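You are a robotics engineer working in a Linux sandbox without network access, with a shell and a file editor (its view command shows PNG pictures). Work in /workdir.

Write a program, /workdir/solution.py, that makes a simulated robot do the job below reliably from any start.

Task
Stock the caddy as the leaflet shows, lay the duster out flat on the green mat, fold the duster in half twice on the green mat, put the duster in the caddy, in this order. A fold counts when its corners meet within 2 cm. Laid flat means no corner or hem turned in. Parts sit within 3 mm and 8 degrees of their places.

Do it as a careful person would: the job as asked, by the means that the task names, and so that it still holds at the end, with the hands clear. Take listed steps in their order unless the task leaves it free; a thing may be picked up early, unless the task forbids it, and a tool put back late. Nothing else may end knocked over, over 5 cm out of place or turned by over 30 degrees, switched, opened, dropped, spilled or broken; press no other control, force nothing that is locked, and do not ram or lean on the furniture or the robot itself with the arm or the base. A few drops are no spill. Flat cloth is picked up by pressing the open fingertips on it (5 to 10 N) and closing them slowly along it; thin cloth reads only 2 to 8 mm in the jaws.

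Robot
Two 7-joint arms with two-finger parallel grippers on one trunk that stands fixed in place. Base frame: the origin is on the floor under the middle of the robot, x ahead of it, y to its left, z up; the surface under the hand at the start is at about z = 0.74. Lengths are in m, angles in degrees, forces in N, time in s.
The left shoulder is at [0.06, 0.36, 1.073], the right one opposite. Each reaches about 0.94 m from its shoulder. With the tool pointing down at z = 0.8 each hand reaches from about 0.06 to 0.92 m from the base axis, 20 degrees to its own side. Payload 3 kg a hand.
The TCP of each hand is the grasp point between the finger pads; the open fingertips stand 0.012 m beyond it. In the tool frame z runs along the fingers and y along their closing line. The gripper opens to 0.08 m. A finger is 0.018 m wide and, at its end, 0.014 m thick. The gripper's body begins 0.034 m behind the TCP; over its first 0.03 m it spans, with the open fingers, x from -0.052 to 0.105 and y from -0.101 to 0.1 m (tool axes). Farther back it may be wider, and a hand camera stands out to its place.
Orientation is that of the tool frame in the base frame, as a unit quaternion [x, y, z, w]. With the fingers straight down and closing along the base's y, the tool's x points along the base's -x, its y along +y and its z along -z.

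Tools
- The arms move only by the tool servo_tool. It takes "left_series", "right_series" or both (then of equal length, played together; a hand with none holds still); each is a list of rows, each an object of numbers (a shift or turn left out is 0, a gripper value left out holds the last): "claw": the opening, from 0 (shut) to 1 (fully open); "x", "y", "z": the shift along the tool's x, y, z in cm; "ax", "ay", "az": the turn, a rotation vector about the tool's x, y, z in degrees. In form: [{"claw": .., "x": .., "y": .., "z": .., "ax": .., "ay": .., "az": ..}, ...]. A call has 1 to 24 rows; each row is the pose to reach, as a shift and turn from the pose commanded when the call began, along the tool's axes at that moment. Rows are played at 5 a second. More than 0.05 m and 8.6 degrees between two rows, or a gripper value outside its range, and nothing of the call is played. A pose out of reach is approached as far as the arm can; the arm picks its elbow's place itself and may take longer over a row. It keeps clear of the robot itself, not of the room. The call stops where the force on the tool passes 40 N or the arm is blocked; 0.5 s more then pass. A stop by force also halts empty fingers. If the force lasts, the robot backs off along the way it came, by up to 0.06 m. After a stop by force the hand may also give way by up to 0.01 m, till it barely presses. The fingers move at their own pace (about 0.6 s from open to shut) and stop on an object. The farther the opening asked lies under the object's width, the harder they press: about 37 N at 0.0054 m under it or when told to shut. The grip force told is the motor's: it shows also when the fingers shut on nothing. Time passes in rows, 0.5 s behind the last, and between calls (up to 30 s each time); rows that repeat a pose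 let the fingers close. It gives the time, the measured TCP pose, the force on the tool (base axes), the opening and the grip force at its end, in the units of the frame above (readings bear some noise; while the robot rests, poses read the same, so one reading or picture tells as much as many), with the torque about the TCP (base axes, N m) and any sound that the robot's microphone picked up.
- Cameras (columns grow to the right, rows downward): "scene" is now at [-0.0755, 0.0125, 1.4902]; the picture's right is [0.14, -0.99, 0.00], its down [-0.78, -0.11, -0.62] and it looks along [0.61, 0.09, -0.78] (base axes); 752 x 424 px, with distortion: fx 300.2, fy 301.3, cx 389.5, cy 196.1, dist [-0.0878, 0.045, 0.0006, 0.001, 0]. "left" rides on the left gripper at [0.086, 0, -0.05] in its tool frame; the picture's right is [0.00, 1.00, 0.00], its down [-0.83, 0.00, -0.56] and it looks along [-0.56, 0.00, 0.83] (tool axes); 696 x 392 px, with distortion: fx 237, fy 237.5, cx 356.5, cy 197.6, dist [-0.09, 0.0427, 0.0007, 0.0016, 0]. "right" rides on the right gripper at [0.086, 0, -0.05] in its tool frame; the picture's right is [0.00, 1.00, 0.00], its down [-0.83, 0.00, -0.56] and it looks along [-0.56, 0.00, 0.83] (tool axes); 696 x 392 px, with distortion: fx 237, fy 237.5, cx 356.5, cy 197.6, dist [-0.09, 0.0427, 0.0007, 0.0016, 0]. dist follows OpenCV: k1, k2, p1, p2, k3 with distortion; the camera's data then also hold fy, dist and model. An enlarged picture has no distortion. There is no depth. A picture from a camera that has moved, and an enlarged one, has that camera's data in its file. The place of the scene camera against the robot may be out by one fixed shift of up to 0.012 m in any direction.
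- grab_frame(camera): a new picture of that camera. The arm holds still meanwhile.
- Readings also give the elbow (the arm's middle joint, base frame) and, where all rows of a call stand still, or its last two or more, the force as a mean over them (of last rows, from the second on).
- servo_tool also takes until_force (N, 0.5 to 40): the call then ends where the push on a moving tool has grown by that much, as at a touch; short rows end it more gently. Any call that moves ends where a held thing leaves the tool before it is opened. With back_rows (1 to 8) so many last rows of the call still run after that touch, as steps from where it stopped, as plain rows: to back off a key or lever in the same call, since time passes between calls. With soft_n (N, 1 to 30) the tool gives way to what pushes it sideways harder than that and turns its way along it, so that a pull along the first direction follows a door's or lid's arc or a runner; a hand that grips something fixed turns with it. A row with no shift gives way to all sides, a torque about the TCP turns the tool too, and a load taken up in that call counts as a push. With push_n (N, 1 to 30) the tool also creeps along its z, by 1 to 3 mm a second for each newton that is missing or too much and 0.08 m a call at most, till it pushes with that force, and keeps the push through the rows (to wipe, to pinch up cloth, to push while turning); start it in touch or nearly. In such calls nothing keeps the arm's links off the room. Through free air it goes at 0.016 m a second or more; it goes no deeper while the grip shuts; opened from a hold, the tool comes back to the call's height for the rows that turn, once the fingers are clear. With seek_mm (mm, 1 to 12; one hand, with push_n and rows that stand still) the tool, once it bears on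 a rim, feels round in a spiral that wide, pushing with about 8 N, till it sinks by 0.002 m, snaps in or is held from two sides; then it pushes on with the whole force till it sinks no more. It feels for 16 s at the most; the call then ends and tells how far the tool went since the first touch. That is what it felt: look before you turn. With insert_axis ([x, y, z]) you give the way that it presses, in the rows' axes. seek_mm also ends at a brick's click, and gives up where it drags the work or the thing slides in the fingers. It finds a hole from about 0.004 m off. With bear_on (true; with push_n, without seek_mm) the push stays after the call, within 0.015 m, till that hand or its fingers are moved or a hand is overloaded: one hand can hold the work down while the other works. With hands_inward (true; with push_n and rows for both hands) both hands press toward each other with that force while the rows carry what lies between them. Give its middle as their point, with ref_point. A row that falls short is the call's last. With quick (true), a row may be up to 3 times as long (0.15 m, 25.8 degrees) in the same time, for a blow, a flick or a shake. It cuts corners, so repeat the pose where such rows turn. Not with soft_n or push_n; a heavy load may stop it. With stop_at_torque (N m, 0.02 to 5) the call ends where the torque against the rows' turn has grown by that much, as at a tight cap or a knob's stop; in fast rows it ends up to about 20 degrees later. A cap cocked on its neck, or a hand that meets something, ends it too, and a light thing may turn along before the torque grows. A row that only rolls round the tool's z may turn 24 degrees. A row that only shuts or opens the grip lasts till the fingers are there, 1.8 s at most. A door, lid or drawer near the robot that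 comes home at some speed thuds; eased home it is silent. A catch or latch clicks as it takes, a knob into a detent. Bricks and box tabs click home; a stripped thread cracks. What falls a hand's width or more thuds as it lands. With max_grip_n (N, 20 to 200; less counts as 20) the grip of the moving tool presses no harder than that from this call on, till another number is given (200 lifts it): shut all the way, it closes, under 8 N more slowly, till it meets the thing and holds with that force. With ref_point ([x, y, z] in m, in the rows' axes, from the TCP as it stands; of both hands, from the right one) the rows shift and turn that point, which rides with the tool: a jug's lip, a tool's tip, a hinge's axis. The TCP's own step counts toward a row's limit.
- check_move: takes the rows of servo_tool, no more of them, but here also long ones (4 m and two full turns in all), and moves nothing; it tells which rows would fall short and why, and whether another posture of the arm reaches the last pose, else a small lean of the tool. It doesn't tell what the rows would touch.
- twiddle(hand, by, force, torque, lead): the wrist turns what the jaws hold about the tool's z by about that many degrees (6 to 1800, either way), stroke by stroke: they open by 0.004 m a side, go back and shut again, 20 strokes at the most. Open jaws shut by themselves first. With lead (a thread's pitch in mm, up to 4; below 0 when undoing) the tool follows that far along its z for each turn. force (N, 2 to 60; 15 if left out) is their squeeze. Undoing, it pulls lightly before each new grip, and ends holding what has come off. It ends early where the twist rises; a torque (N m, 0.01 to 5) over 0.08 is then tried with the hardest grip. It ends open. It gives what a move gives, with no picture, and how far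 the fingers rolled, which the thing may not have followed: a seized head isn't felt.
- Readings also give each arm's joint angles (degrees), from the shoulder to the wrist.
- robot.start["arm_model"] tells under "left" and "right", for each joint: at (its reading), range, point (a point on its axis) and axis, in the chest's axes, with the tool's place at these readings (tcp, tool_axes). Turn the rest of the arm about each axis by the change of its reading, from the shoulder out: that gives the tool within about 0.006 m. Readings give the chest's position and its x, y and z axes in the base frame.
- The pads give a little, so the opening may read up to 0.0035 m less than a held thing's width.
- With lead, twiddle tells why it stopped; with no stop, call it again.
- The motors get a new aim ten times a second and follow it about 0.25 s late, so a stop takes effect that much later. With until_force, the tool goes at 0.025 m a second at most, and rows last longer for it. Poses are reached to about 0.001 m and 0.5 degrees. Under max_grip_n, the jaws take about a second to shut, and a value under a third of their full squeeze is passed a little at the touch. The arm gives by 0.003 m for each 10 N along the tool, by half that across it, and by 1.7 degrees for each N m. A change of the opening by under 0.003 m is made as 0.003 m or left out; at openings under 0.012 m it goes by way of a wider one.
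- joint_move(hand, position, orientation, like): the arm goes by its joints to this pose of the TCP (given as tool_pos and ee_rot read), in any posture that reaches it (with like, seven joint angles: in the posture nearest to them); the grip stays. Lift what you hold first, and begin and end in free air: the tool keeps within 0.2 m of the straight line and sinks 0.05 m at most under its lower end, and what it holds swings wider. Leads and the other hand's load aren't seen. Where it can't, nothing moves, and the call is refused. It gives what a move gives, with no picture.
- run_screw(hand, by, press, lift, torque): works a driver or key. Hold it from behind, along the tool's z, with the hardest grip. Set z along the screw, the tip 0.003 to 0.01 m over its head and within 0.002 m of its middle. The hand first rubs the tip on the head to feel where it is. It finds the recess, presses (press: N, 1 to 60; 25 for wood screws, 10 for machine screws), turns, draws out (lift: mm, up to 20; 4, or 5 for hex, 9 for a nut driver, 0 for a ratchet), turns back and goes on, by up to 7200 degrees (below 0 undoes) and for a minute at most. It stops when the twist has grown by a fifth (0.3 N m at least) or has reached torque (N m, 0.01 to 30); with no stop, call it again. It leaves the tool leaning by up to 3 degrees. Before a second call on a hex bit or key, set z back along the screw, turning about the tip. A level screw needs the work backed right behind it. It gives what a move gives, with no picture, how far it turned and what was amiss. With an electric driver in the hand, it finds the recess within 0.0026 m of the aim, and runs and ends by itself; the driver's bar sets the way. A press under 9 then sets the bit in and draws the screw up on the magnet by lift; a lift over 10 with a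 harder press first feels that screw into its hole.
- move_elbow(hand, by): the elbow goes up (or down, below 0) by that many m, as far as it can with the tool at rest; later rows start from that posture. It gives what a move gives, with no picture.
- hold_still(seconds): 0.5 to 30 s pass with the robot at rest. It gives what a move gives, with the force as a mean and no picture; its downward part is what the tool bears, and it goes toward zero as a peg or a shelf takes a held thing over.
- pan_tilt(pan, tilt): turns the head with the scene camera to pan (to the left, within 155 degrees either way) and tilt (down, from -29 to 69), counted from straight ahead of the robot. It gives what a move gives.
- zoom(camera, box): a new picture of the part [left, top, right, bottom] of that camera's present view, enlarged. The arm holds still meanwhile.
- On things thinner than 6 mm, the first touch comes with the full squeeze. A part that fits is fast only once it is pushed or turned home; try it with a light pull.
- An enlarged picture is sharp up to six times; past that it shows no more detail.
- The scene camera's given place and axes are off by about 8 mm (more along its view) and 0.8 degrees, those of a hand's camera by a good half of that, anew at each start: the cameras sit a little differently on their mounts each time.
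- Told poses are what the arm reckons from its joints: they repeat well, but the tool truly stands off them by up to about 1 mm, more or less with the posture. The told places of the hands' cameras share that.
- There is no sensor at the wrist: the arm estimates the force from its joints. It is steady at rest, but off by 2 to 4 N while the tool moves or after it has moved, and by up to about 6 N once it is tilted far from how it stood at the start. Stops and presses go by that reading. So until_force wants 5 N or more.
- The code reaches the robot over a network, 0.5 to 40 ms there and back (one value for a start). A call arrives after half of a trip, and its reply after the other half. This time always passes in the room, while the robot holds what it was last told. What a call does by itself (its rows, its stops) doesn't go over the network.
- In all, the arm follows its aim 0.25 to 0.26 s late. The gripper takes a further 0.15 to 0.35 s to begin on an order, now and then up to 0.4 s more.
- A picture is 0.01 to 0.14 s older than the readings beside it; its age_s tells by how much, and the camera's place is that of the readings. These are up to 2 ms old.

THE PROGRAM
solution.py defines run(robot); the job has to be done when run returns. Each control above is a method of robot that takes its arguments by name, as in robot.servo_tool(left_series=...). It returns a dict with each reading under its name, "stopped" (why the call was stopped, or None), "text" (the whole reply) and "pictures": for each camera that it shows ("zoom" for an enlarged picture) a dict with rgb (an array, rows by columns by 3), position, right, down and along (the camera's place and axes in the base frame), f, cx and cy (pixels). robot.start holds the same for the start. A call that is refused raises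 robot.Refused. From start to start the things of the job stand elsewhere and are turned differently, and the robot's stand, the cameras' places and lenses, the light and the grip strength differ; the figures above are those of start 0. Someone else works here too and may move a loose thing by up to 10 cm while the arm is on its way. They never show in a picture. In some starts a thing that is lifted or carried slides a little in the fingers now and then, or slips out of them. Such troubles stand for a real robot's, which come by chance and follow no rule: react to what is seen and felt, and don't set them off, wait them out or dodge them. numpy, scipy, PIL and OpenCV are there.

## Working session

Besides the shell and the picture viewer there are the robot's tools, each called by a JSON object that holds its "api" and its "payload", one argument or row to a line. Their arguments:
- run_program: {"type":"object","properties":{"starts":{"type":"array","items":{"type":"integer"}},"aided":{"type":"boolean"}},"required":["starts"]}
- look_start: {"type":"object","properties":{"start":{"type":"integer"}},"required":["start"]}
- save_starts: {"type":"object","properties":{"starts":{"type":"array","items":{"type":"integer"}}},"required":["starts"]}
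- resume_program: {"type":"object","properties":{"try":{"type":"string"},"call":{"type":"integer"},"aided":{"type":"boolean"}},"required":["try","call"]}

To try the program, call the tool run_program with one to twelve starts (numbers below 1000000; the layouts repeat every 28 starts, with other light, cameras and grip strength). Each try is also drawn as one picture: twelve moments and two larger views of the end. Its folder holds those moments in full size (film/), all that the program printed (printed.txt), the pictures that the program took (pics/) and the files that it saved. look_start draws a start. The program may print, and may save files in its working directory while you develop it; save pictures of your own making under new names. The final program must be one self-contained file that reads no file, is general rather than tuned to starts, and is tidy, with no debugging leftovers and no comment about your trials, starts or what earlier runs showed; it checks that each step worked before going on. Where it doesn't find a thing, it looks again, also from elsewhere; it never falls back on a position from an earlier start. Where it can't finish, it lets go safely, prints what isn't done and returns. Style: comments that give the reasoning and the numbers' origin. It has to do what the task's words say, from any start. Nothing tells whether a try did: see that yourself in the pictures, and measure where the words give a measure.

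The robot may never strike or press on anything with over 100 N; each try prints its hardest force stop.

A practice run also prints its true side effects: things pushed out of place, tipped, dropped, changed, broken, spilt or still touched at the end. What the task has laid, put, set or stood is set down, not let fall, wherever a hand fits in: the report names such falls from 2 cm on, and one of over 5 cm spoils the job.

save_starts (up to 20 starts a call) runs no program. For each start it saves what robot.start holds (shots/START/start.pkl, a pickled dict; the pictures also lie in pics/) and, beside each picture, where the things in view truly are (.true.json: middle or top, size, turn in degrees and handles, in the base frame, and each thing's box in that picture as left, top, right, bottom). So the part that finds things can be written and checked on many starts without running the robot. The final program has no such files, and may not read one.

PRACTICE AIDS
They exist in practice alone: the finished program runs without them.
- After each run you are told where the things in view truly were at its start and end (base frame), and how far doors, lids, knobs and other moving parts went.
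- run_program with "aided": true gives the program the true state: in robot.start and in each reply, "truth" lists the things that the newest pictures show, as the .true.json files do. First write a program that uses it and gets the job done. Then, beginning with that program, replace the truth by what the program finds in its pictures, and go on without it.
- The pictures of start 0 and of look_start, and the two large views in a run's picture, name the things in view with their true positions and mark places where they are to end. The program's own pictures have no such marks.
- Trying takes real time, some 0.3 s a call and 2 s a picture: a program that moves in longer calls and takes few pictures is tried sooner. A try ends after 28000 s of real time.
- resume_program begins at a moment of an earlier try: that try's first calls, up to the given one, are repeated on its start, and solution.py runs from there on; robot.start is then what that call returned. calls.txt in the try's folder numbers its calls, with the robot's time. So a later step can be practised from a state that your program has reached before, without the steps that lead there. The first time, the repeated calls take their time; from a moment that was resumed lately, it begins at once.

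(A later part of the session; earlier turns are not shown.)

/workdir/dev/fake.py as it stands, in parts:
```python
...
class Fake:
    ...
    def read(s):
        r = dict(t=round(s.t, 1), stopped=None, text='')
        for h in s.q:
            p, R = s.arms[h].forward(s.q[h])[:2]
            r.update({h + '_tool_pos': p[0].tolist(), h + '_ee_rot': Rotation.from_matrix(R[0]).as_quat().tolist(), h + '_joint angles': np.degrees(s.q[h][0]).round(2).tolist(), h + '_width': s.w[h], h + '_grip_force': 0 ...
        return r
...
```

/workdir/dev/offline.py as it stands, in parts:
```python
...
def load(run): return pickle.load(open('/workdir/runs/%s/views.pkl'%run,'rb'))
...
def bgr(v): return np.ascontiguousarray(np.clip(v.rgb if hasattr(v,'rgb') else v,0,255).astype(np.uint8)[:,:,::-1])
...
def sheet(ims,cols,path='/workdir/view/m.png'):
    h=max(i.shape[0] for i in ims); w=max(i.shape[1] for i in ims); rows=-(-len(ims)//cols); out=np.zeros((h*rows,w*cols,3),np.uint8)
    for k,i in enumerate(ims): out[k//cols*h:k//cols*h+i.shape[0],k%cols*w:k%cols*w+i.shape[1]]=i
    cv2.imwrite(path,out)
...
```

```bash
cd /workdir; cat dev/dbg.py dev/k0.py | cut -c1-220; cat mk.sh; grep -n "duds" src/*.py
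```

```text
# ======================================================================= development only
import pickle, time
np.set_printoptions(precision=4, suppress=True, linewidth=200)
LOG = open("log.txt", "w", buffering=1)
T0 = time.time()
def log(*a): print(*a, file=LOG)
_call = Rig.call
def call(self, name, **k):
    r = _call(self, name, **k)
    self.n = getattr(self, "n", 0) + 1
    if r.get("truth"): self.truth = r["truth"]
    if r.get("stopped") or "short" in r.get("text", ""):
        log("   call", self.n, name, "|", " ".join(l for l in r.get("text", r["stopped"]).split("\n") if not l.startswith(("left_", "right_", "t:", "chest", "head", "left joints", "right joints", "stops so")))[:150], [(h
    return r
Rig.call = call
VIEWS = []
_view = Rig.view
def view(self, camera, picture):
    v = _view(self, camera, picture)
    VIEWS.append(dict(camera=camera, picture=picture, origin=self.origin.copy(), axes=self.axes.copy(), mounts=dict(self.mounts), grey=self.greys[camera],
                      truth=getattr(self, "truth", None), last={k: x for k, x in self.last.items() if k not in ("pictures", "truth", "text")}, tag=getattr(self, "tag", "")))
    return v
Rig.view = view
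def dump(): pickle.dump(VIEWS, open("views.pkl", "wb"))
def thing(rig, n):
    for t in getattr(rig, "truth", None) or []:
        if t["name"] == n: return t
def T(rig, p): return (np.array(p) - rig.origin) @ rig.axes
def corners(rig): return T(rig, thing(rig, "duster")["own_corners"])
def gaps(rig, tag):
    t = thing(rig, "duster")
    if t is None: return log(tag, "no truth")
    K = corners(rig); log(tag, "open", t["lies_open"], "top %.3f" % (t["top_z"] - .74), (K * 1000).round().astype(int).tolist(), "gaps", [int(1000 * length(K[i] - K[j])) for i in range(4) for j in range(i)])
def state(rig, h, tag=""):
    L = rig.last; log(tag, "t", L["t"], "real %.0f" % (time.time() - T0), h, rig.pose(h)[0], "F", rig.force(h).round(1), "w", L[h + "_width"], "g", L[h + "_grip_force"], "q", L[h + "_joint angles"])
def resumed(robot, start):
    s0 = pickle.load(open("/workdir/shots/%d/start.pkl" % (start % 28), "rb"))
    if "arm_model" not in robot.start:
        r = robot.hold_still(seconds=0.5)
        class Wrap:
            def __getattr__(s, n): return getattr(robot, n)
        w = Wrap(); w.start = dict(r, arm_model=s0["arm_model"], pictures=s0["pictures"]); return w
    return robot
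# cloth-only development: the caddy is not stocked, but the planner treats it as stocked
SHOTS = []
def tile(im, tag):
    s = min(300 / im.shape[1], 300 / im.shape[0]); im = cv2.resize(im, None, fx=s, fy=s, interpolation=cv2.INTER_AREA)
    cv2.putText(im, tag, (3, 14), 0, .45, (0, 0, 0), 3); cv2.putText(im, tag, (3, 14), 0, .45, (0, 255, 255), 1); SHOTS.append(im)
    cv2.imwrite("t%02d.jpg" % len(SHOTS), im); return im
def marks(im, P, col, r=2, text=None):
    for k, p in enumerate(P):
        u = (int((0.25 - (p[1] - CEN[1]) ) * 600), int((0.25 - (p[0] - CEN[0])) * 600)); cv2.circle(im, u, r, col, -1 if r < 4 else 1)
        if text: cv2.putText(im, str(k), (u[0] + 4, u[1] - 3), 0, .4, col, 1)
CEN = [0.06, 0.0]
_shape_in = shape_in
LAST = {}
def shape_in(view, *a):
    LAST["view"] = view; return _shape_in(view, *a)
_look = Duster.look
def look(self, expected):
    rig = self.rig; rig.tag = "top"; s = _look(self, expected); rig.tag = ""; VIEWS[-1]["held"] = self.held
    CEN[:] = [0.05, 0.0] if s.middle[1] < 0.2 and s.middle[0] < 0.2 else s.middle
    rgb, seen = LAST["view"].colours(level_grid(CEN, 0.25, 0.004, 1 / 600)); im = np.ascontiguousarray((rgb * seen[..., None]).astype(np.uint8)[::-1, ::-1, ::-1])
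    t = thing(rig, "duster"); LAST["K"] = corners(rig) if t else None
    if t: marks(im, corners(rig), (255, 0, 0), 2, True)
    log("%6.1f" % rig.last["t"], "call", rig.n, "LOOK area %.3f" % (s.area / SIDE ** 2), "mid", (s.middle * 1000).round(), "sides", (s.lengths * 1000).round(), "short", (s.shortfalls * 1000).round(), "real %.0f" % (time.
    gaps(rig, "        truth")
    LAST["im"] = tile(im, "%d c%d a%.2f o%s" % (len(SHOTS) + 1, rig.n, s.area / SIDE ** 2, t and t["lies_open"])); return s
Duster.look = look
_take = Duster.take
def take(self, grips, hands):
    for g, (h, _, _) in zip(grips, hands): marks(LAST["im"], [g.point], (0, 0, 255) if h == "right" else (0, 255, 0), 5)
    cv2.imwrite("t%02d.jpg" % len(SHOTS), LAST["im"])
    r = _take(self, grips, hands); rig = self.rig
    log("%6.1f" % rig.last["t"], "call", rig.n, "take", r, [(h, (g.point * 1000).round().tolist(), "slide" if g.edge else "tip", round(rig.opening(h) * 1000, 1)) for g, (h, _, _) in zip(grips, hands)]); return r
Duster.take = take
_pl = Duster.plan_lay
def pl(self, grips, outcome, span):
    t = time.process_time(); r = _pl(self, grips, outcome, span)
    if r[0] < 1e9 or len(grips) == 2: log("        plan", len(grips), "span %.3f->%.3f" % (length(grips[0].point - grips[-1].point), span), "KITE" if outcome is KITE else "TRI" if outcome is TRIANGLE else "SQUARE", "cost
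    return r
Duster.plan_lay = pl
_pf = Duster.fold
def pf(self, choices, *a):
    costs = self.rate([[stations(grip, steps) for grip, steps in moves] for moves, _, _ in choices])[0]
    log("        plan fold", [(int(i), choices[i][1][-1].round(1).tolist(), round(float(costs[i]), 1), round(float(choices[i][2]), 1)) for i in np.argsort(costs + [c[2] for c in choices])[:3]]); return _pf(self, choices,
Duster.fold = pf
_lg = Duster.let_go
def lg(self, strokes, *a):
    log("        let go", "span %.3f" % length(self.rig.pose("left")[0] - self.rig.pose("right")[0]) if len(strokes) == 2 else "", [(h, round(self.rig.opening(h) * 1000, 1), (self.rig.pose(h)[0] * 1000).round().tolist())
Duster.let_go = lg
_pinch = Duster.pinch
def pinch(self, hand, grip, low):
    r = _pinch(self, hand, grip, low); rig = self.rig
    log("        pinch", hand, r, "w %.1f z %.1f" % (1000 * rig.opening(hand), 1000 * rig.pose(hand)[0][2]), "F", rig.force(hand).round(), "open %.0f" % (1000 * grip.opening)); return r
Duster.pinch = pinch
def cloth_setup(robot):
    rig = Rig(robot); find_table(rig)
    hand = min(HANDS, key=lambda h: length(rig.arms[h].shoulder[:2] - [0.05, 0.33])); rig.park(other(hand))
    views = calibrate(rig, hand, True); log("fine", rig.origin, heading(rig.axes[:, 0]), rig.mounts[hand])
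    s = Stocking(rig, hand); s.seated = list(PARTS); s.set_caddy(caddy_in(views) or Caddy([0.01, 0.306], 0)); v = look_from(rig, [hand], [0.15, 0.3, 0], 0.42); lf = leaflet_in(views + [v]); log("leaflet", lf and lf.centr
    rig.solids["unseen"] = block([0.15, 0.47], [0.2, 0.56], 0.1)
    rig.park(hand); calibrate(rig, other(hand), False); log("second", rig.mounts[other(hand)])
    pickle.dump(dict(origin=rig.origin, axes=rig.axes, mounts=rig.mounts, greys=rig.greys, caddy=(s.caddy.middle, s.caddy.turn), leaflet=vars(rig.solids['leaflet']), hand=hand, start={k: v for k, v in robot.start.items()
    return rig, s
def cloth_resume(robot, run):
    d = pickle.load(open("/workdir/runs/%s/setup.pkl" % run, "rb")); r = robot.hold_still(seconds=0.5)
    class Wrap:
        def __getattr__(s, n): return getattr(robot, n)
    w = Wrap(); w.start = dict(r, arm_model=d["start"]["arm_model"]); rig = Rig(w); rig.n = 1
    rig.set_frame(d["origin"], d["axes"]); rig.mounts, rig.greys = d["mounts"], d["greys"]; keep_out(rig)
    s = Stocking(rig, d["hand"]); s.seated = list(PARTS); s.set_caddy(Caddy(*d["caddy"])); rig.solids["unseen"] = block([0.15, 0.47], [0.2, 0.56], 0.1)
    rig.solids["leaflet"] = Solid(**d["leaflet"]); pickle.dump(d, open("setup.pkl", "wb"))
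    return rig, s

_c3 = Rig.call
def c3(self, name, **k):
    r = _c3(self, name, **k)
    if "meet the other arm" in r.get("text", ""): log("        model gap %.3f" % arms_apart(*(self.arms[h].balls(self.joints(h)) for h in HANDS))[0][0], [((self.pose(h)[0] * 1000).round().tolist(), self.last[h + "_joint 
    return r
Rig.call = c3
_tips = Shape.tips
def tips(self, held):
    out = _tips(self, held); K = LAST.get("K")
    if K is not None: log("        tips", [((t.point * 1000).round().astype(int).tolist(), round(float(t.chance), 2), "c%d:%d" % (np.argmin(np.linalg.norm(K[:, :2] - t.point, axis=1)), 1000 * np.linalg.norm(K[:, :2] - t.
    return out
Shape.tips = tips
#!/bin/bash
# usage: mk.sh [dev files...]  -> solution.py
cd /workdir; cat src/*.py "$@" > solution.py; mkdir -p /tmp/chk; cd /tmp/chk
python3 - <<'PY'
import runpy, builtins, ast, symtable
g = runpy.run_path('/workdir/solution.py'); src = open('/workdir/solution.py').read()
def walk(t):
    for s in t.get_symbols():
        if s.is_global() and s.is_referenced() and s.get_name() not in g and not hasattr(builtins, s.get_name()): print('UNDEFINED', t.get_name(), s.get_name())
    for c in t.get_children(): walk(c)
walk(symtable.symtable(src, 'solution.py', 'exec')); print('built', src.count('\n'), 'lines; run' if 'run' in g else 'lines; NO run')
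PY
src/55_stock.py:19:        self.duds = []      # what has looked faintly like a part and has turned out to be none
src/55_stock.py:33:                self.duds += [expected] * (expected.score < self.PLAIN and not expected.upright())
src/55_stock.py:61:        places = [placed for placed in self.places.values() if placed.part != part] + [dud for dud in self.duds if dud.part == part]
src/55_stock.py:188:            self.duds += [placed] * (placed.score < self.PLAIN and not placed.upright())
```

```bash
cd /workdir; cat src/55_stock.py
```

```text
# ------------------------------------------------------------------------ stocking the caddy

class Stocking:
    """Puts the parts in their holes one after the other, and keeps track of where they all are."""

    FIELD = np.array([0.04, 0.37]), np.array([0.24, 0.19])   # middle and half size of the caddy's part of the table
    SURE, PLAIN = 0.3, 0.45                                  # scores of find_part: the least that is believed, and one beyond doubt
    SLIDE = 0.025                                            # how far a part can slide down the pads and still be held
    HOME = 0.015                                             # a part that is this deep in its hole drops the rest of the way
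    CARRY = 0.1                                              # m/s: slow enough for a part that slips to land on its foot

    def __init__(self, rig, hand):
        self.rig, self.hand = rig, hand
        self.caddy, self.places, self.seated = None, {}, []
        self.held = None    # the part in the hand, in the tool's frame
        self.grips = None   # the tool's axes and the posture for taking that part, and for putting it in
        self.duds = []      # what has looked faintly like a part and has turned out to be none
        self.failed = []    # the tool's poses at which a fallen part couldn't be gripped

    def run(self):
        self.survey()
        for _ in range(30):
            if not self.empty():
                return
            part = self.empty()[0]
            if part.name not in self.places:
                self.search(part)
            expected = self.places[part.name]
            placed = self.approach(expected)
            if placed is None:
                self.duds += [expected] * (expected.score < self.PLAIN and not expected.upright())
                done = self.forget(part)
            elif not placed.upright():
                done = self.stand_up(placed)
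            elif placed.sunk > 0.01 and length(placed.foot[:2] - self.caddy.hole(part)[:2]) < 0.004:
                done = self.check_seat(part)
            else:
                done = self.take(placed) and self.insert(part) and self.check_seat(part)
            if not done:
                self.survey()
        raise Unfinished("the %s won't go into its hole" % self.empty()[0].name)

    # What is where.

    def empty(self):
        return [part for part in PARTS if part not in self.seated]

    def note(self, placed):
        self.places[placed.part.name] = placed
        self.rig.solids.update(placed.solids())

    def forget(self, part):
        self.places.pop(part.name, None)
        for i in range(len(part.sections)):
            self.rig.solids.pop((part.name, i), None)

    def others(self, part):
        """The solids in which the part can't be."""
        places = [placed for placed in self.places.values() if placed.part != part] + [dud for dud in self.duds if dud.part == part]
        return [solid for placed in places for solid in placed.solids().values()]

    def set_caddy(self, caddy):
        self.caddy = caddy
        self.rig.solids.update(caddy.solids())
        for part in self.seated:
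            self.note(Placed(part, at(caddy.hole(part), FELT), spin(caddy.turn), RIM - FELT))

    def look_over(self, middle, half):
        """Wide and enlarged views of a field from three sides, since parts hide each other."""
        wide, enlarged = [], []
        corners = [at(middle + half * [x, y], z) for x in (-1, 1) for y in (-1, 1) for z in (0, 0.09)]
        for side in (-90, 180, 90):
            wide.append(look_from(self.rig, [self.hand], at(middle, 0.02), 0.42, side + np.arange(-30, 31, 15), (0, 10), FULL_OPENING))
            enlarged.append(self.rig.zoom(wide[-1], corners))
        return wide, enlarged

    def best_place(self, part, views, middle, half):
        """Upright if it is plainly seen so; else upright or fallen, whichever fits better."""
        placed = find_part(part, views, self.caddy, middle, half, self.others(part))
        if placed.score < 0.6:
            fallen = find_part(part, views, self.caddy, middle, half, self.others(part), fallen=True)
            placed = fallen if fallen.score > 1.15 * placed.score else placed
        return placed if placed.score > self.SURE else None

    def survey(self):
        rig = self.rig
        wide, enlarged = self.look_over(self.FIELD[0], self.FIELD[1] - 0.03)
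        rig.solids["leaflet"] = leaflet_in(wide) or rig.solids["leaflet"]
        self.set_caddy(locate_caddy(rig, self.hand, wide, self.empty()))
        # A part that has been stood on the mat is out of these views, and keeps its place.
        sought = [part for part in self.empty() if part.name not in self.places or self.places[part.name].foot[1] > MAT_HALF[1]]
        for part in sought:
            self.forget(part)
        for part in sought:
            placed = self.best_place(part, enlarged, *self.FIELD)
            if placed:
                self.note(placed)
        rig.solids.pop("unseen", None)

    def follow_caddy(self):
        """Look whether the caddy, with no empty hole left to measure it by, has been moved."""
        view = look_from(self.rig, [self.hand], at(self.caddy.middle, 0), 0.42, opening=FULL_OPENING)
        caddy = caddy_in([view])
        if caddy and (length(caddy.middle - self.caddy.middle) > 0.008 or abs(caddy.turn - self.caddy.turn) > 4):
            self.set_caddy(caddy)

    def search(self, part):
        """Look for a part that the survey has missed: again, and then wherever it may have rolled."""
        found, half = [], np.array([0.2, 0.18])
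        for middle in np.array([[0, 0.02], [-0.08, 0.4], [0.16, 0.38], [0.28, 0.05], [0, 0.62]]):
            found += filter(None, [self.best_place(part, self.look_over(middle, half - 0.03)[1], middle, half)])
            if found and found[-1].score > self.PLAIN:
                break
        if not found:
            raise Unfinished("the %s can't be found" % part.name)
        self.note(max(found, key=lambda placed: placed.score))

    # Taking a part.

    @staticmethod
    def gape(part, room=0.007):
        return 2 * (girth(part) + room)

    def plan(self, placed):
        """The tool's axes for taking an upright part and for putting it in, with a posture for each."""
        rig, part, best = self.rig, placed.part, None
        own = [(part.name, i) for i in range(len(part.sections))]
        grip, seat = placed.point(part.grip), at(self.caddy.hole(part), FELT + part.grip)
        takes = heading(placed.axes[:, 0]) + np.arange(0, 360, 90 if part.square else 15)
        # The camera goes on the side of the empty holes, from where it sees into the hole.
        puts = self.caddy.turn + np.arange(-180, 1, 90 if part.square else 15)
        for lean in (0, -10, 10, -18, 18):
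            take, q_take = rig.weigh(self.hand, [[(grip + rise * UP, downward(side, lean)) for rise in (0.07, 0.015, 0)] for side in takes],
                                     self.gape(part), own + list(self.caddy.solids()))
            put, q_put = rig.weigh(self.hand, [[(seat + rise * UP, downward(side, lean)) for rise in (0.05, 0.015, 0)] for side in puts],
                                   self.gape(part, 0.004), own + list(self.caddy.solids()))
            cost = take[:, None] + put + 0.2 * np.abs(q_take[:, None, 0, 6] - q_put[:, 0, 6]) + 0.04 * abs(lean)
            cost += 20 * ((take[:, None] > 10) + (put > 10))
            i, j = np.unravel_index(np.argmin(cost), cost.shape)
            if best is None or cost[i, j] < best[0]:
                best = cost[i, j], (downward(takes[i], lean), q_take[i, 0]), (downward(puts[j], lean), q_put[j, 0])
        return best[1:]

    def approach(self, placed):
        """Measure the part from just above it. It may have been moved meanwhile, and so may its
        neighbours; then the hand goes on to where it is now. None if it isn't to be seen there."""
        rig, part = self.rig, placed.part
        for _ in range(4):
            if placed.upright():
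                (R, posture), _ = self.grips = self.plan(placed)
                rig.travel(self.hand, (placed.point(stature(part)) - 0.05 * R[:, 2], R), posture, opening=self.gape(part))
                view = rig.look(self.hand)
            else:
                view = look_from(rig, [self.hand], placed.point(stature(part) / 2), 0.2, opening=FULL_OPENING)
            seen = self.best_place(part, [rig.zoom(view, placed.hull(0.02))], placed.point(stature(part) / 2)[:2], np.full(2, 0.03))
            if seen is None or seen.score < self.PLAIN or seen.upright() != placed.upright():
                wider = self.best_place(part, [view], placed.foot[:2], np.full(2, 0.12))
                seen = wider if seen is None or (wider and wider.score > seen.score) else seen
            if seen is None:
                return None
            self.note(seen)
            settled = length(seen.foot - placed.foot) < 0.008 and seen.upright() == placed.upright()
            for neighbour in self.empty()[1:]:
                near = find_part(neighbour, [view], self.caddy, seen.foot[:2], np.full(2, 0.07), self.others(neighbour))
                known = self.places.get(neighbour.name)
                if near.score > 0.55 and (known is None or length(near.foot - known.foot) > 0.012):
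                    self.note(near)
                    settled = False
            placed = seen
            if settled:
                return placed
        return None

    def holds(self, part):
        """The pads give by up to 3.5 mm, and the thinnest place that is gripped is a cap."""
        return self.rig.opening(self.hand) > 2 * part.sections[-1][2] - 0.0045

    def grasp(self, placed, pose, width):
        """Close the fingers on the part at this pose, lift it clear of the caddy and keep hold of it."""
        rig, hand, part = self.rig, self.hand, placed.part
        above = at(pose[0], max(pose[0][2] + 0.03, placed.hull()[:, 2].max() + TIP + 0.012))
        if rig.glide({hand: [(above, pose[1])]}, 0.15, width + 0.014) or rig.glide({hand: [pose]}, 0.025, ease=1, until_force=12):
            return self.let_go(part)
        rig.set_opening([hand], 0, 6)
        if not self.holds(part) or rig.opening(hand) > width + 0.003:
            self.duds += [placed] * (placed.score < self.PLAIN and not placed.upright())
            return self.let_go(part)
        self.forget(part)
        p, R = rig.pose(hand)
        # The fingers centre the part between them.
        self.held = Placed(part, placed.foot + R[:, 1] * (R[:, 1] @ (p - placed.foot)), placed.axes).moved((p, R), (np.zeros(3), np.eye(3)))
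        rig.loads[hand] = np.r_[self.held.hull(), self.held.hull() - self.SLIDE * R[2]]
        rig.glide({hand: [(p + (max(placed.sunk, 0) + 0.03) * UP, R)]}, self.CARRY)
        return self.holds(part) or self.let_go(part)

    def take(self, placed):
        R = self.grips[0][0]
        if placed.part.square:
            R = spin(wrap(heading(placed.axes[:, 0]) - heading(R[:, 0]), 90)) @ R
        return self.grasp(placed, (placed.point(placed.part.grip), R), 2 * girth(placed.part))

    def let_go(self, part, room=0.004):
        """Open a little, so as not to touch the neighbours, and rise. Always False."""
        rig, hand = self.rig, self.hand
        rig.set_opening([hand], min(max(self.gape(part, room), rig.opening(hand) + 0.005), FULL_OPENING), 5)
        rig.loads[hand] = np.zeros((0, 3))
        p, R = rig.pose(hand)
        rig.glide({hand: [(at(p, max(p[2] + 0.02, 0.14)), R)]}, 0.15)
        return False

    # Putting it in.

    def in_hand(self):
        return self.held.moved((np.zeros(3), np.eye(3)), self.rig.pose(self.hand))

    def tool_for(self, foot):
        """The tool's pose at which the held part stands upright with its foot there."""
        held, (p, R) = self.in_hand(), self.rig.pose(self.hand)
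        turn = Rotation.align_vectors([UP], [held.axes[:, 2]])[0].as_matrix()
        if held.part.square:
            turn = spin(wrap(self.caddy.turn - heading(turn @ held.axes[:, 0]), 90)) @ turn
        return foot + turn @ (p - held.foot), turn @ R

    def measure(self, part, doubt):
        """Find the held part and its hole in one picture, so that the camera's errors cancel."""
        rig, hand = self.rig, self.hand
        expected, hole = self.in_hand(), self.caddy.hole(part)
        wide = rig.look(hand)
        view = rig.zoom(wide, np.r_[expected.hull(0.01), hole + 0.04 * level_grid([0, 0], 1, 0, 1).reshape(-1, 3)])
        opening, view.opening = view.opening, FULL_OPENING   # the part hides the fingers, not they the part
        held = find_in_hand(expected, view, rig.pose(hand)[1], doubt)
        self.held = held.moved(rig.pose(hand), (np.zeros(3), np.eye(3)))
        view.opening = opening
        caddy = refine_caddy(self.caddy, view, self.empty(), lambda points: held.covers(view, points))
        if caddy:
            self.set_caddy(caddy)
        return caddy is not None

    def insert(self, part):
        rig, hand = self.rig, self.hand
        for _ in range(3):
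            R, posture = self.grips[1]
            rig.travel(hand, (self.caddy.hole(part) + (self.SLIDE + 0.005) * UP - R @ self.held.foot, R), posture, speed=self.CARRY)
            if not self.holds(part):
                return self.let_go(part)
            if self.measure(part, 0.002):
                break
            # The caddy isn't where it stood: find it again, and plan anew for that place.
            self.set_caddy(locate_caddy(rig, hand, [], self.empty()))
            self.grips = self.grips[0], self.replan(part)
        # Errors lie mostly along the camera's line of sight, so later tries are staggered that way.
        for nudge in (0, 0, 0.002, -0.002):
            rig.glide({hand: [self.tool_for(self.caddy.hole(part) + 0.007 * UP)]}, 0.05)
            if not self.holds(part):
                return self.let_go(part)
            self.measure(part, 0.001)
            foot = self.caddy.hole(part) + nudge * at(unit(rig.pose(hand)[1][:2, 0]), 0)
            rig.glide({hand: [self.tool_for(foot + 0.003 * UP)]}, 0.05, ease=1, rest=1)
            rig.glide({hand: [self.tool_for(at(foot, FELT - 0.003))]}, 0.012, ease=1, until_force=6)
            if self.holds(part) and self.depth() < self.HOME:
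                down = rig.pose(hand)[1].T @ -UP
                if self.depth() < 0.005:
                    # It stands on the rim, which tells how high its foot is in the hand.
                    self.held.foot -= 0.7 * self.depth() * down
                rig.call("servo_tool", **{hand + "_series": [{}] * 2}, push_n=8, seek_mm=3, insert_axis=down.tolist())
            if not self.holds(part) or self.depth() >= self.HOME:
                done = self.holds(part)
                self.let_go(part)
                return done
            p, R = rig.pose(hand)
            rig.glide({hand: [(p + (self.depth() + 0.004) * UP, R)]}, 0.05)
        self.put_down(part)
        return False

    def depth(self):
        return RIM - self.in_hand().foot[2]

    def replan(self, part):
        """The tool's axes and posture for putting the held part into its hole, at the lean it has."""
        lean = math.degrees(math.asin(self.held.axes[0, 2]))
        turns = [downward(side, lean) for side in self.caddy.turn + np.arange(-180, 1, 90 if part.square else 15)]
        seat = at(self.caddy.hole(part), FELT + part.grip)
        cost, q = self.rig.weigh(self.hand, [[(seat + rise * UP, R) for rise in (0.05, 0)] for R in turns], self.gape(part, 0.004),
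                                 list(self.caddy.solids()))
        return turns[np.argmin(cost)], q[np.argmin(cost), 0]

    def check_seat(self, part):
        """See that the part stands in its hole, all the way down."""
        rig = self.rig
        expected = Placed(part, at(self.caddy.hole(part), FELT), spin(self.caddy.turn), RIM - FELT)
        view = rig.zoom(rig.look(self.hand), expected.hull(0.01))
        fitted = fit_part(expected, [view], np.diag([0.002, 0.002, 0.002, 0, 0, 0])[:3])
        if fitted.score < 0.5 or length(fitted.foot - expected.foot) > 0.005:
            return False
        self.seated.append(part)
        self.set_caddy(self.caddy)
        return True

    # A part that has fallen over or is held badly is stood on the mat, and taken anew from there.

    def put_down(self, part):
        rig, hand = self.rig, self.hand
        foot = np.array([-0.05, 0.08, MAT_TOP])
        p, R = self.tool_for(foot)
        rig.travel(hand, (p + 0.03 * UP, R), speed=self.CARRY)
        self.set_on_foot(part, foot)

    def set_on_foot(self, part, foot):
        """Lower the held part till it touches, open, and draw the fingers back along themselves."""
        rig, hand = self.rig, self.hand
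        if not self.holds(part):
            return self.let_go(part)
        rig.glide({hand: [self.tool_for(foot + 0.012 * UP)]}, 0.05)
        rig.glide({hand: [self.tool_for(foot - 0.008 * UP)]}, 0.012, ease=1, until_force=5)
        self.note(Placed(part, at(self.in_hand().foot, foot[2]), spin(heading(rig.pose(hand)[1][:, 1]))))
        rig.set_opening([hand], self.gape(part, 0.015), 5)
        rig.loads[hand] = np.zeros((0, 3))
        p, R = rig.pose(hand)
        back = p - 0.05 * R[:, 2]
        rig.glide({hand: [(back, R), (at(back, 0.18), R), (at(back, 0.2), downward(heading(R[:, 1]) + 90))]}, 0.15)
        return True

    @staticmethod
    def tipping_grips(placed):
        """Grips on a fallen part after which a quarter turn of the hand stands it up: across it, with
        the camera at its top end and the fingers pointing a little towards its foot. The plug, 0.052
        out and 0.045 back, then comes to be lowest, and has to stay above the foot."""
        heights, side = placed.part.sections[0][1] * np.array([0.8, 0.95, 0.65]), heading(placed.axes[:, 2])
        return [(placed.point(height), downward(side, -lean)) for height, lean in itertools.product(heights, (15, 22, 8))
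                if height + way(lean) @ [-0.052, 0.045] > 0.001]

    def pick_up(self, placed):
        """Take a fallen part from above, so that it can be stood up if there is room for that. If not, as
        by a wall, any grip across it or from end to end will do. Returns the grip's kind, or False."""
        rig, part, side = self.rig, placed.part, heading(placed.axes[:, 2])
        options = [(p, R, 2 * girth(part), "tipping", 0) for p, R in self.tipping_grips(placed)]
        for share, lean, off in itertools.product((0.65, 0.45, 0.95, 0.25), (0, -18, 18, 30), (0, 180)):
            options.append((placed.point(share * part.sections[0][1]), downward(side + off, lean), 2 * girth(part), "across", 4))
        if stature(part) < FULL_OPENING - 0.005:
            for aside, lean, off in itertools.product((0, -0.005, 0.005), (0, -15, 15, -28, 28), (-90, 90)):
                options.append((placed.point(stature(part) / 2) + at(aside * way(side + 90), 0), downward(side + off, lean), stature(part), "along", 120 * stature(part)))
        lowest = self.caddy.floor(placed.point(stature(part) / 2)) + 0.0165
        paths = [[(at(p, max(p[2], lowest)) + rise * UP, R) for rise in (0.06, 0.02, 0)] for p, R, *_ in options]
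        ignore = [(part.name, i) for i in range(len(part.sections))] + ["left bench"]
        costs, postures = np.zeros(len(options)), np.zeros((len(options), 3, 7))
        for width in {option[2] for option in options}:
            mine = [i for i, option in enumerate(options) if option[2] == width]
            costs[mine], postures[mine] = rig.weigh(self.hand, [paths[i] for i in mine], min(width + 0.014, FULL_OPENING), ignore)
        repeats = [sum(length(path[-1][0] - p) < 0.012 and angle_between(path[-1][1], R) < 20 for p, R in self.failed) for path in paths]
        best = np.argmin(costs + [option[4] for option in options] + 20 * (costs > 9) + 25 * np.array(repeats) + 0.01 * np.arange(len(costs)))
        _, _, width, kind, _ = options[best]
        rig.travel(self.hand, paths[best][0], postures[best, 0], opening=width + 0.014)
        if self.grasp(placed, paths[best][-1], width):
            return kind
        self.failed.append(paths[best][-1])
        return False

    def stand_up(self, placed):
        """Tip the hand up by a quarter turn, till it points nearly level and the part is upright. A part
        that can't be gripped for that is first laid on the mat, turned so that it can."""
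        rig, hand, part, arm = self.rig, self.hand, placed.part, self.rig.arms[self.hand]
        kind = self.pick_up(placed)
        if not kind:
            return False
        paths, R = [], rig.pose(hand)[1]
        for x, y, turn in itertools.product((-0.09, 0, 0.09), (0.08, -0.02), range(0, 360, 20)):
            turns = [spin(turn) @ R @ spin(tip, [0, 1, 0]) for tip in ((0, 30, 60, 90) if kind == "tipping" else (0,))]
            lowest = (self.held.hull() @ turns[-1].T)[:, 2].min()
            paths.append([(np.array([x, y, 0.13]), S) for S in turns] + [(np.array([x, y, MAT_TOP - lowest]), turns[-1])])
        cost, q = rig.weigh(hand, paths, self.gape(part, 0.015))
        cost += 300 * np.maximum(0, 0.015 - (arm.balls(q[:, -1])[:, 8:, 2] - arm.RADII[8:]).min(1))
        if kind != "tipping":
            cost += rig.weigh(hand, [self.tipping_grips(self.held.moved((np.zeros(3), np.eye(3)), path[-1]))[:1] for path in paths])[0]
        best = np.argmin(cost + rig.effort(hand, q[:, 0]))
        path = paths[best]
        rig.travel(hand, path[0], q[best, 0], speed=self.CARRY)
        if not self.holds(part):
            return self.let_go(part)
        rig.glide({hand: path[:-1] + [(path[-1][0] + 0.02 * UP, path[-1][1])]}, self.CARRY)
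        if kind == "tipping":
            return self.set_on_foot(part, at(self.in_hand().foot, MAT_TOP))
        rig.glide({hand: [(path[-1][0] - 0.004 * UP, path[-1][1])]}, 0.012, ease=1, until_force=5)
        self.note(self.in_hand())
        self.let_go(part)
        return True
```

```bash
cd /workdir; grep -n -i -B3 -A10 "robot's body" runs/082_start61/log.txt | cut -c1-330 | head -50; echo; echo ==67; tail -32 runs/082_start67/log.txt | cut -c1-260; grep -l "robot's body" runs/*/log.txt | tr '\n' ' '
```

```text
32- 117.7 check_seat fret oil bottle -> True 
33- 121.4 best_place string wax stick -> [-161.  355.    0.] score 0.86 up True err [1.8 0.1 0.2] tilt 0 
34- 121.4 approach string wax stick -> [-161.  355.    0.] score 0.86 up True err [1.8 0.1 0.2] tilt 0 
35:   call 72 servo_tool | left hand out of reach, approached as far as the arm can: row 3 (row 3: the arm would meet the robot's body; short by 0.004 m and 0.0 degrees) [('left', [-160.0, 355.0, 81.0], [2.0, 1.0, 0.0])]
36-real 230

==67
VARIANT 0 cap=1100, scap=600
fine [0.4368 0.1182 0.74  ] 0.2701174983562121 [ 0.0027 -0.0006 -0.0065 -0.0031 -0.     -0.0041]
  37.1 best_place guitar polish bottle -> [178. 386.   1.] score 0.52 up True err [0.6 3.1 0.6] tilt 0 
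  37.1 best_place fret oil bottle -> [-150.  380.    1.] score 0.61 up True err [-1.3  1.4  1.1] tilt 0 
  37.1 best_place string wax stick -> [ 88. 460.   0.] score 0.83 up True err [0.5 2.3 0.4] tilt 0 
  37.1 best_place soundhole humidifier -> [158. 475.   1.] score 0.96 up True err [0.5 3.2 0.8] tilt 0 
  37.1 best_place brass slide -> [-87. 446.  -0.] score 0.40 up True err [-0.6  1.7 -0.3] tilt 0 
  37.1 best_place graphite tube -> [ 22. 476.   1.] score 0.84 up True err [-0.5  2.3  0.8] tilt 0 
  37.1 survey  -> None 
  62.3 best_place guitar polish bottle -> [177. 386.   0.] score 0.70 up True err [-0.1  3.1  0.5] tilt 0 
  62.3 approach guitar polish bottle -> [177. 386.   0.] score 0.70 up True err [-0.1  3.1  0.5] tilt 0 
  71.4 grasp guitar polish bottle -> True 
        in hand score 0.86 moved [-0.7  1.8  0.1] turned 0.1
  73.9 measure guitar polish bottle -> True foot-hole [-1.1  0.5 29.7] tilt 0.1 grip 0.3 err [0.1 3.3 0.7] tilt 0
        in hand score 0.94 moved [-0.1 -0.2  0.2] turned 0.1
  76.2 measure guitar polish bottle -> True foot-hole [ 0.1 -0.6  7.2] tilt 0.1 grip 0.2 err [0.5 3.2 1.2] tilt 0
   call 41 servo_tool | stopped in row 13 (left hand): the force on the tool changed by as much as was asked; the commanded pose now lies on the row's line, as far along as t [('left', [113.0, 387.0, 70.0], [1.0, -2.0, 3.0])]
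  84.0 insert guitar polish bottle -> True 
  84.0 check_seat guitar polish bottle -> True 
  91.7 best_place fret oil bottle -> None 
  91.7 best_place fret oil bottle -> [-152.  379.   13.] score 0.31 up False err [-38.2 -11.4 -24. ] tilt 0 
 103.0 best_place fret oil bottle -> None 
 103.0 best_place fret oil bottle -> [-147.  381.   -0.] score 0.72 up True err [ 2.4  2.3 -0.1] tilt 0 
 111.9 best_place fret oil bottle -> None 
 111.9 best_place fret oil bottle -> None 
 111.9 approach fret oil bottle -> None 
real 244
runs/031_start1/log.txt runs/031_start19/log.txt runs/031_start2/log.txt runs/047_start23/log.txt runs/057_start22/log.txt runs/057_start23/log.txt runs/067_start11/log.txt runs/067_start23/log.txt runs/075_start11/log.txt runs/079_start23/log.txt runs/080_start16/log.txt runs/082_start61/log.txt runs/082_start79/log.txt 
```

```bash
cd /workdir; cat src/40_table.py | sed -n 1,111p; cat dev/s5.py | cut -c1-240
```

```text
# --------------------------------------------------------------------------------- the table

def mat_in(view):
    """Middle and heading of the mat in a picture of the room, or None."""
    step = 0.004
    grid = level_grid([0.5, 0], [0.55, 0.9], MAT_TOP, step)
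    rgb, seen = view.colours(grid)
    green = ndimage.binary_opening(seen & (greenness(rgb) > 0.1 * rgb.sum(-1)), iterations=2)
    for blob in itertools.islice(blobs(green), 3):
        corners = cv2.boxPoints(cv2.minAreaRect(grid[blob][:, :2].astype(np.float32))).astype(float)
        sides = corners[1] - corners[0], corners[2] - corners[1]
        if all(0.28 < length(side) < 0.38 for side in sides) and blob.sum() * step ** 2 > 0.06:
            # Of the mat's four headings, the table's x is the one that points away from the robot.
            middle = corners.mean(0)
            return middle, heading(middle) + wrap(heading(sides[0]) - heading(middle), 90)
    return None


def find_table(rig):
    """Set the table's frame roughly, from the head's camera."""
    found = mat_in(rig.view("scene", rig.robot.start["pictures"]["scene"]))
    for pan in (0, 30, -30, 60, -60):
        if found:
            break
        for hand in HANDS:
            rig.park(hand)
        rig.call("pan_tilt", pan=pan, tilt=52)
        found = mat_in(rig.look("scene"))
    if not found:
        raise Unfinished("the green mat is nowhere to be seen")
    rig.shift_frame(at(found[0], 0), found[1])
    keep_out(rig)


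def keep_out(rig):
    """Behind the table stands the wall, and the benches to either side carry other people's work
    and leaflets; on the right it is an amplifier, low at its near corner. Until the caddy's half of
    the table has been looked at, it counts as full up to the height of the tallest part."""
    rig.solids.update({"wall": block([0.47, 0.6], [-1.5, 1.5], 1.5),
                       "chassis": block([0.106, 0.47], [-1.5, -0.225], 0.05),
                       "valves": block([0.09, 0.47], [-1.5, -0.29], 0.16),
                       "transformer": block([0.18, 0.47], [-1.5, -0.23], 0.13),
                       "right leaflet": block([0.29, 0.47], [-1.5, -0.2], 0.275),
                       "left bench": block([-0.2, 0.47], [0.56, 1.5], 0.05),
                       "left leaflet": block([0.25, 0.47], [0.56, 1.5], 0.275),
                       "leaflet": block([0.185, 0.47], [0.05, 0.53], 0.275),
                       "unseen": block([-0.2, 0.47], [0.18, 0.56], 0.1)})


def mat_edges(view, reach):
    """Points of the mat's outline that show in the view, each with its side's outward normal."""
    normals = np.repeat([[1.0, 0, 0], [0, 1, 0], [-1, 0, 0], [0, -1, 0]], 20, 0)
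    along = np.cross(UP, normals) * np.tile(np.linspace(-0.92, 0.92, 20), 4)[:, None]
    points = (normals + along) * at(MAT_HALF, 0) + MAT_TOP * UP
    offsets = edge_offsets(view, points, normals, reach, greenness, 20)
    found = np.isfinite(offsets)
    return (points + normals * offsets[:, None])[found], normals[found]


def fit_mount(views, mount, reach, move_mat):
    """The camera's shift and turn, and the mat's, that best line up the mat's edges in all views."""
    sights = []
    for view in views:
        points, normals = mat_edges(view, reach)
        sights.append((view, (points - view.position) @ view.axes, normals))
    # Expected errors: the camera's as told; the mat's as left by the head's camera.
    spread = np.r_[[0.005] * 3, [0.01] * 3, [0.02, 0.02, 2.0] if move_mat else [3e-4, 3e-4, 0.05]]

    def misses(x):
        out = []
        for view, rays, normals in sights:
            origin = view.position + view.axes @ x[:3] - at(x[6:8], 0)
            rays = rays @ (view.axes @ Rotation.from_rotvec(x[3:6]).as_matrix()).T
            points = (origin + rays * ((MAT_TOP - origin[2]) / rays[:, 2:])) @ spin(x[8])
            out.append((points * normals).sum(1) - np.abs(normals[:, :2]) @ MAT_HALF)
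        return np.concatenate(out)

    x = least_squares(lambda x: np.r_[soften(misses(x) / (reach / 6)), (x + np.r_[mount, 0, 0, 0]) / spread],
                      np.zeros(9), x_scale=spread).x
    return x, np.abs(misses(x))


def calibrate(rig, hand, move_mat):
    """Find how a hand's camera really sits, from views of the mat with the wrist rolled widely.

    The told place is out by some 5 mm, which is more than the play of the parts in their holes."""
    for far in (0.36, 0.32, 0.40):
        # Far views tell the camera's turn; near ones, of one corner from both sides, tell its shift.
        tours = [[vantage([0, -0.06, 0], far, side - roll, 0), vantage(corner, 0.18, side - roll, 0), vantage([0, 0, 0], far, side, 15),
                  vantage(corner, 0.18, side + roll, 0), vantage([0, 0.12, 0], far, side + roll, 0)]
                 for side in range(0, 360, 20) for roll in (-75, 75) for corner in ([-0.13, -0.14, 0], [0.13, 0.14, 0], [-0.13, 0.14, 0])]
        cost, q = rig.weigh(hand, tours)
        best = np.argmin(cost + rig.effort(hand, q[:, 0]))
        views = []
        for pose, posture in zip(tours[best], q[best]):
            rig.travel(hand, pose, posture, opening=FULL_OPENING)
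            views.append(rig.look(hand))
        for reach in (0.04, 0.015, 0.006, 0.005):
            x, misses = fit_mount(views, rig.mounts[hand], reach, move_mat)
            rig.mounts[hand] = rig.mounts[hand] + x[:6]
            if move_mat:
                rig.shift_frame(at(x[6:8], 0), x[8])
            views = [rig.view(hand, view.picture) for view in views]
        if len(misses) > 110 and np.median(misses) < 0.001:
            # The table is lighter than the mat by these factors, whatever the camera's colour cast.
            rgb, seen = views[2].colours(level_grid([0, 0], MAT_HALF, MAT_TOP, 0.01))
            rig.greys[hand] = np.median(rgb[seen & (greenness(rgb) > 20)], 0) * [1.75, 1.27, 1.56]
            return [rig.view(hand, view.picture) for view in views]
    raise Unfinished("the %s camera can't be lined up with the mat" % hand)

TRUTH = {}
NAMES = [p.name for p in PARTS]
_c2 = Rig.call
def call2(self, name, **k):
    r = _c2(self, name, **k)
    for t in r.get("truth") or []:
        if t["name"] in NAMES + ["duster"]: TRUTH[t["name"]] = t
        if t["name"] == "caddy" and "top" in t: TRUTH["caddy"] = t
    return r
Rig.call = call2
def tinfo(rig, placed):
    t = TRUTH.get(placed.part.name)
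    return "" if t is None else "err %s tilt %s" % (((placed.point(stature(placed.part) / 2) - T(rig, t["centre"])) * 1000).round(1), t.get("tilt"))
def show(r, rig): return "%s score %.2f up %s %s" % ((r.foot * 1000).round(), r.score, r.upright(), tinfo(rig, r)) if isinstance(r, Placed) else r
def traced(name):
    f = getattr(Stocking, name)
    def g(self, *a, **k):
        rig = self.rig; who = getattr(a[0], "part", a[0]).name if a and name != "look_over" else ""
        if name != "best_place": rig.tag = name + " " + who
        r = f(self, *a, **k); extra = ""
        if name == "measure":
            h = self.in_hand(); p = rig.pose(self.hand)[0]; t = TRUTH.get(who); c = TRUTH.get("caddy")
            extra = "foot-hole %s tilt %.1f grip %.1f %s" % (((h.foot - self.caddy.hole(h.part)) * 1000).round(1), np.degrees(np.arccos(min(1, h.axes[2, 2]))), 1000 * (p[2] - h.foot[2] - h.part.grip), tinfo(rig, h))
        log("%6.1f" % rig.last["t"], name, who, "->", show(r, rig), extra); return r
    setattr(Stocking, name, g)
for n in "survey search best_place approach grasp measure insert check_seat stand_up put_down".split(): traced(n)
_fih = find_in_hand
def find_in_hand(e, v, R, d):
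    r = _fih(e, v, R, d); log("        in hand score %.2f moved" % r.score, ((r.foot - e.foot) * 1000).round(1), "turned %.1f" % angle_between(r.axes, e.axes)); return r
```

```bash
cd /workdir; for r in 047_start23 057_start22 057_start23 067_start11 067_start23 075_start11 079_start23 080_start16 082_start61 082_start79; do grep "robot's body" runs/$r/log.txt | head -3 | sed "s/^/$r/; s/out of reach, approached as far as the arm can//" | cut -c1-260; done; cat dev/offline.py | cut -c1-200; python3 - <<'E'
exec(open('/workdir/dev/offline.py').read())
V=load('082_start67')
ims=[]
for d in V[-6:]:
    print(d['tag'], d['camera'], d['picture']['rgb'].shape, np.round((np.array(d['last']['left_tool_pos'])-d['origin'])@d['axes'],3), d['last']['left_joint angles'])
    im=cv2.resize(bgr(d['picture']['rgb']),(464,261)); ims.append(im)
sheet(ims,3)
V=load('082_start61'); d=V[-1]; print(d['last']['left_joint angles'], d['last']['left_tool_pos'], d['last']['left_ee_rot'], d['origin'])
E
```

```text
047_start23   call 131 servo_tool | left hand : row 1 (row 1: the arm would meet the robot's body; short by 0.003 m and 0.0 degrees) [('left', [-100.0, 139.0, 53.0], [-0.0, 1.0, -0.0]), ('right', [-109.0, -108.0, 58.0], [1.0, -1.0, 0.0])]
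047_start23   call 269 servo_tool | left hand : row 1 (row 1: the arm would meet the robot's body; short by 0.005 m and 0.0 degrees) [('left', [-101.0, 133.0, 53.0], [-1.0, 2.0, -2.0]), ('right', [-122.0, -106.0, 58.0], [2.0, -0.0, 1.0])]
057_start22   call 189 servo_tool | left hand : row 1 (row 1: the arm would meet the robot's body; short by 0.008 m and 0.0 degrees) [('left', [-115.0, 124.0, 50.0], [1.0, 0.0, -1.0]), ('right', [-158.0, -83.0, 57.0], [-1.0, -1.0, -1.0])]
057_start23   call 71 servo_tool | left hand : row 4 (row 4: the arm would meet the robot's body; short by 0.008 m and 0.0 degrees) [('left', [-125.0, -62.0, 66.0], [2.0, 3.0, -2.0]), ('right', [150.0, -83.0, 73.0], [-0.0, 2.0, 2.0])]
057_start23   call 72 servo_tool | left hand : row 7 (row 7: the arm would meet the robot's body; short by 0.004 m and 1.0 degrees) [('left', [-126.0, -61.0, 76.0], [2.0, 3.0, -2.0]), ('right', [145.0, -92.0, 87.0], [1.0, 1.0, -0.0])]
057_start23   call 73 servo_tool | left hand : row 1 (row 1: the arm would meet the robot's body; short by 0.038 m and 6.0 degrees) [('left', [-126.0, -61.0, 76.0], [2.0, 3.0, -2.0]), ('right', [130.0, -114.0, 119.0], [0.0, 1.0, 2.0])]
067_start11   call 170 servo_tool | left hand : row 1 (row 1: the arm would meet the robot's body; short by 0.009 m and 0.0 degrees) [('left', [-114.0, 129.0, 48.0], [1.0, 1.0, 0.0]), ('right', [-161.0, -89.0, 59.0], [1.0, 1.0, 0.0])]
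067_start23   call 58 servo_tool | stopped in row 1 (left hand): the arm was blocked (arm near the robot's body); the commanded pose is now the measured one [('left', [-140.0, -62.0, 76.0], [0.0, 2.0, -1.0]), ('right', [178.0, -79.0, 75.0], [0.0, -1.0, -0.0])]
075_start11   call 118 servo_tool | left hand : row 1 (row 1: the arm would meet the robot's body; short by 0.007 m and 0.0 degrees) [('left', [-115.0, 126.0, 50.0], [1.0, -0.0, -0.0]), ('right', [-161.0, -88.0, 59.0], [1.0, -0.0, 1.0])]
079_start23   call 58 servo_tool | stopped in row 1 (left hand): the arm was blocked (arm near the robot's body); the commanded pose is now the measured one [('left', [-140.0, -59.0, 78.0], [-1.0, 2.0, -0.0]), ('right', [177.0, -64.0, 75.0], [1.0, 1.0, 0.0])]
080_start16   call 49 servo_tool | left hand : row 10 (row 10: the arm would meet the robot's body; short by 0.004 m and 0.0 degrees) [('left', [-156.0, 353.0, 56.0], [-1.0, 0.0, 2.0])]
082_start61   call 72 servo_tool | left hand : row 3 (row 3: the arm would meet the robot's body; short by 0.004 m and 0.0 degrees) [('left', [-160.0, 355.0, 81.0], [2.0, 1.0, 0.0])]
082_start79   call 376 servo_tool | left hand : row 1 (row 1: the arm would meet the robot's body; short by 0.003 m and 0.0 degrees) [('left', [-113.0, 56.0, 53.0], [3.0, -1.0, 0.0]), ('right', [-113.0, -127.0, 57.0], [-0.0, -1.0, 0.0])]
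082_start79   call 514 servo_tool | left hand : row 1 (row 1: the arm would meet the robot's body; short by 0.009 m and 0.0 degrees) [('left', [-114.0, 49.0, 50.0], [1.0, -1.0, -1.0]), ('right', [-112.0, -121.0, 57.0], [-1.0, 0.0, -0.0])]
import sys,pickle,os; sys.path[:0]=['/workdir','/workdir/dev']
os.chdir('/tmp'); import solution as S; os.chdir('/workdir')
import numpy as np, cv2
from solution import *
def truth_frame(n):
    import json,glob
    for f in glob.glob('/workdir/shots/%d/pics/*.true.json'%(n%28)):
        for t in json.load(open(f))['things']:
            if t['name']=='green mat': return np.array(t['top'])-[0,0,0.002], spin(t['yaw']-90)
def load(run): return pickle.load(open('/workdir/runs/%s/views.pkl'%run,'rb'))
def mkview(d,frame=None,mount=None,grey=None):
    o,A=frame or (d['origin'],d['axes']); p=d['picture']
    pos=A.T@(p['position']-o); ax=A.T@np.stack([p[k] for k in('right','down','along')],1)
    if d['camera'] in HANDS:
        m=d['mounts'][d['camera']] if mount is None else mount
        pos,ax=pos+ax@m[:3],ax@Rotation.from_rotvec(m[3:]).as_matrix()
    return View(d['camera'],p,pos,ax,np.array(grey if grey is not None else d.get('grey',[135.,142,145])),d['last'].get(d['camera']+'_width',0))
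def bgr(v): return np.ascontiguousarray(np.clip(v.rgb if hasattr(v,'rgb') else v,0,255).astype(np.uint8)[:,:,::-1])
def dots(im,v,P,col=(0,0,255),r=1,k=1):
    for u in v.pixels(np.reshape(P,(-1,3)))[0]:
        if abs(u).max()<5000: cv2.circle(im,(int((u[0]+.5)*k*16-8),int((u[1]+.5)*k*16-8)),r*16,col,-1,cv2.LINE_AA,4)
def sheet(ims,cols,path='/workdir/view/m.png'):
    h=max(i.shape[0] for i in ims); w=max(i.shape[1] for i in ims); rows=-(-len(ims)//cols); out=np.zeros((h*rows,w*cols,3),np.uint8)
    for k,i in enumerate(ims): out[k//cols*h:k//cols*h+i.shape[0],k%cols*w:k%cols*w+i.shape[1]]=i
    cv2.imwrite(path,out)
def label(im,t): cv2.putText(im,str(t),(3,14),0,0.45,(0,0,0),3); cv2.putText(im,str(t),(3,14),0,0.45,(0,255,255),1); return im
approach fret oil bottle left (392, 696, 3) [-0.136  0.383  0.123] [-10.9, -12.1, -19.7, 166.2, -12.3, 43.3, -184.1]
approach fret oil bottle left (390, 696, 3) [-0.136  0.383  0.123] [-10.9, -12.1, -19.7, 166.2, -12.3, 43.3, -184.1]
approach fret oil bottle left (392, 696, 3) [-0.126  0.367  0.135] [-24.2, -11.9, 1.6, 164.0, -10.8, 48.8, -13.7]
approach fret oil bottle left (390, 696, 3) [-0.126  0.367  0.135] [-24.2, -11.9, 1.6, 164.0, -10.8, 48.8, -13.7]
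approach fret oil bottle left (392, 696, 3) [-0.131  0.381  0.121] [-10.0, -11.5, -17.9, 166.2, -17.7, 42.6, -191.8]
approach fret oil bottle left (390, 696, 3) [-0.131  0.381  0.121] [-10.0, -11.5, -17.9, 166.2, -17.7, 42.6, -191.8]
[42.3, -26.7, -55.2, 172.5, -32.5, 47.7, 20.8] [0.2913, 0.3683, 0.8573] [0.001, 0.988, -0.002, -0.156] [0.4379 0.0156 0.74  ]
```

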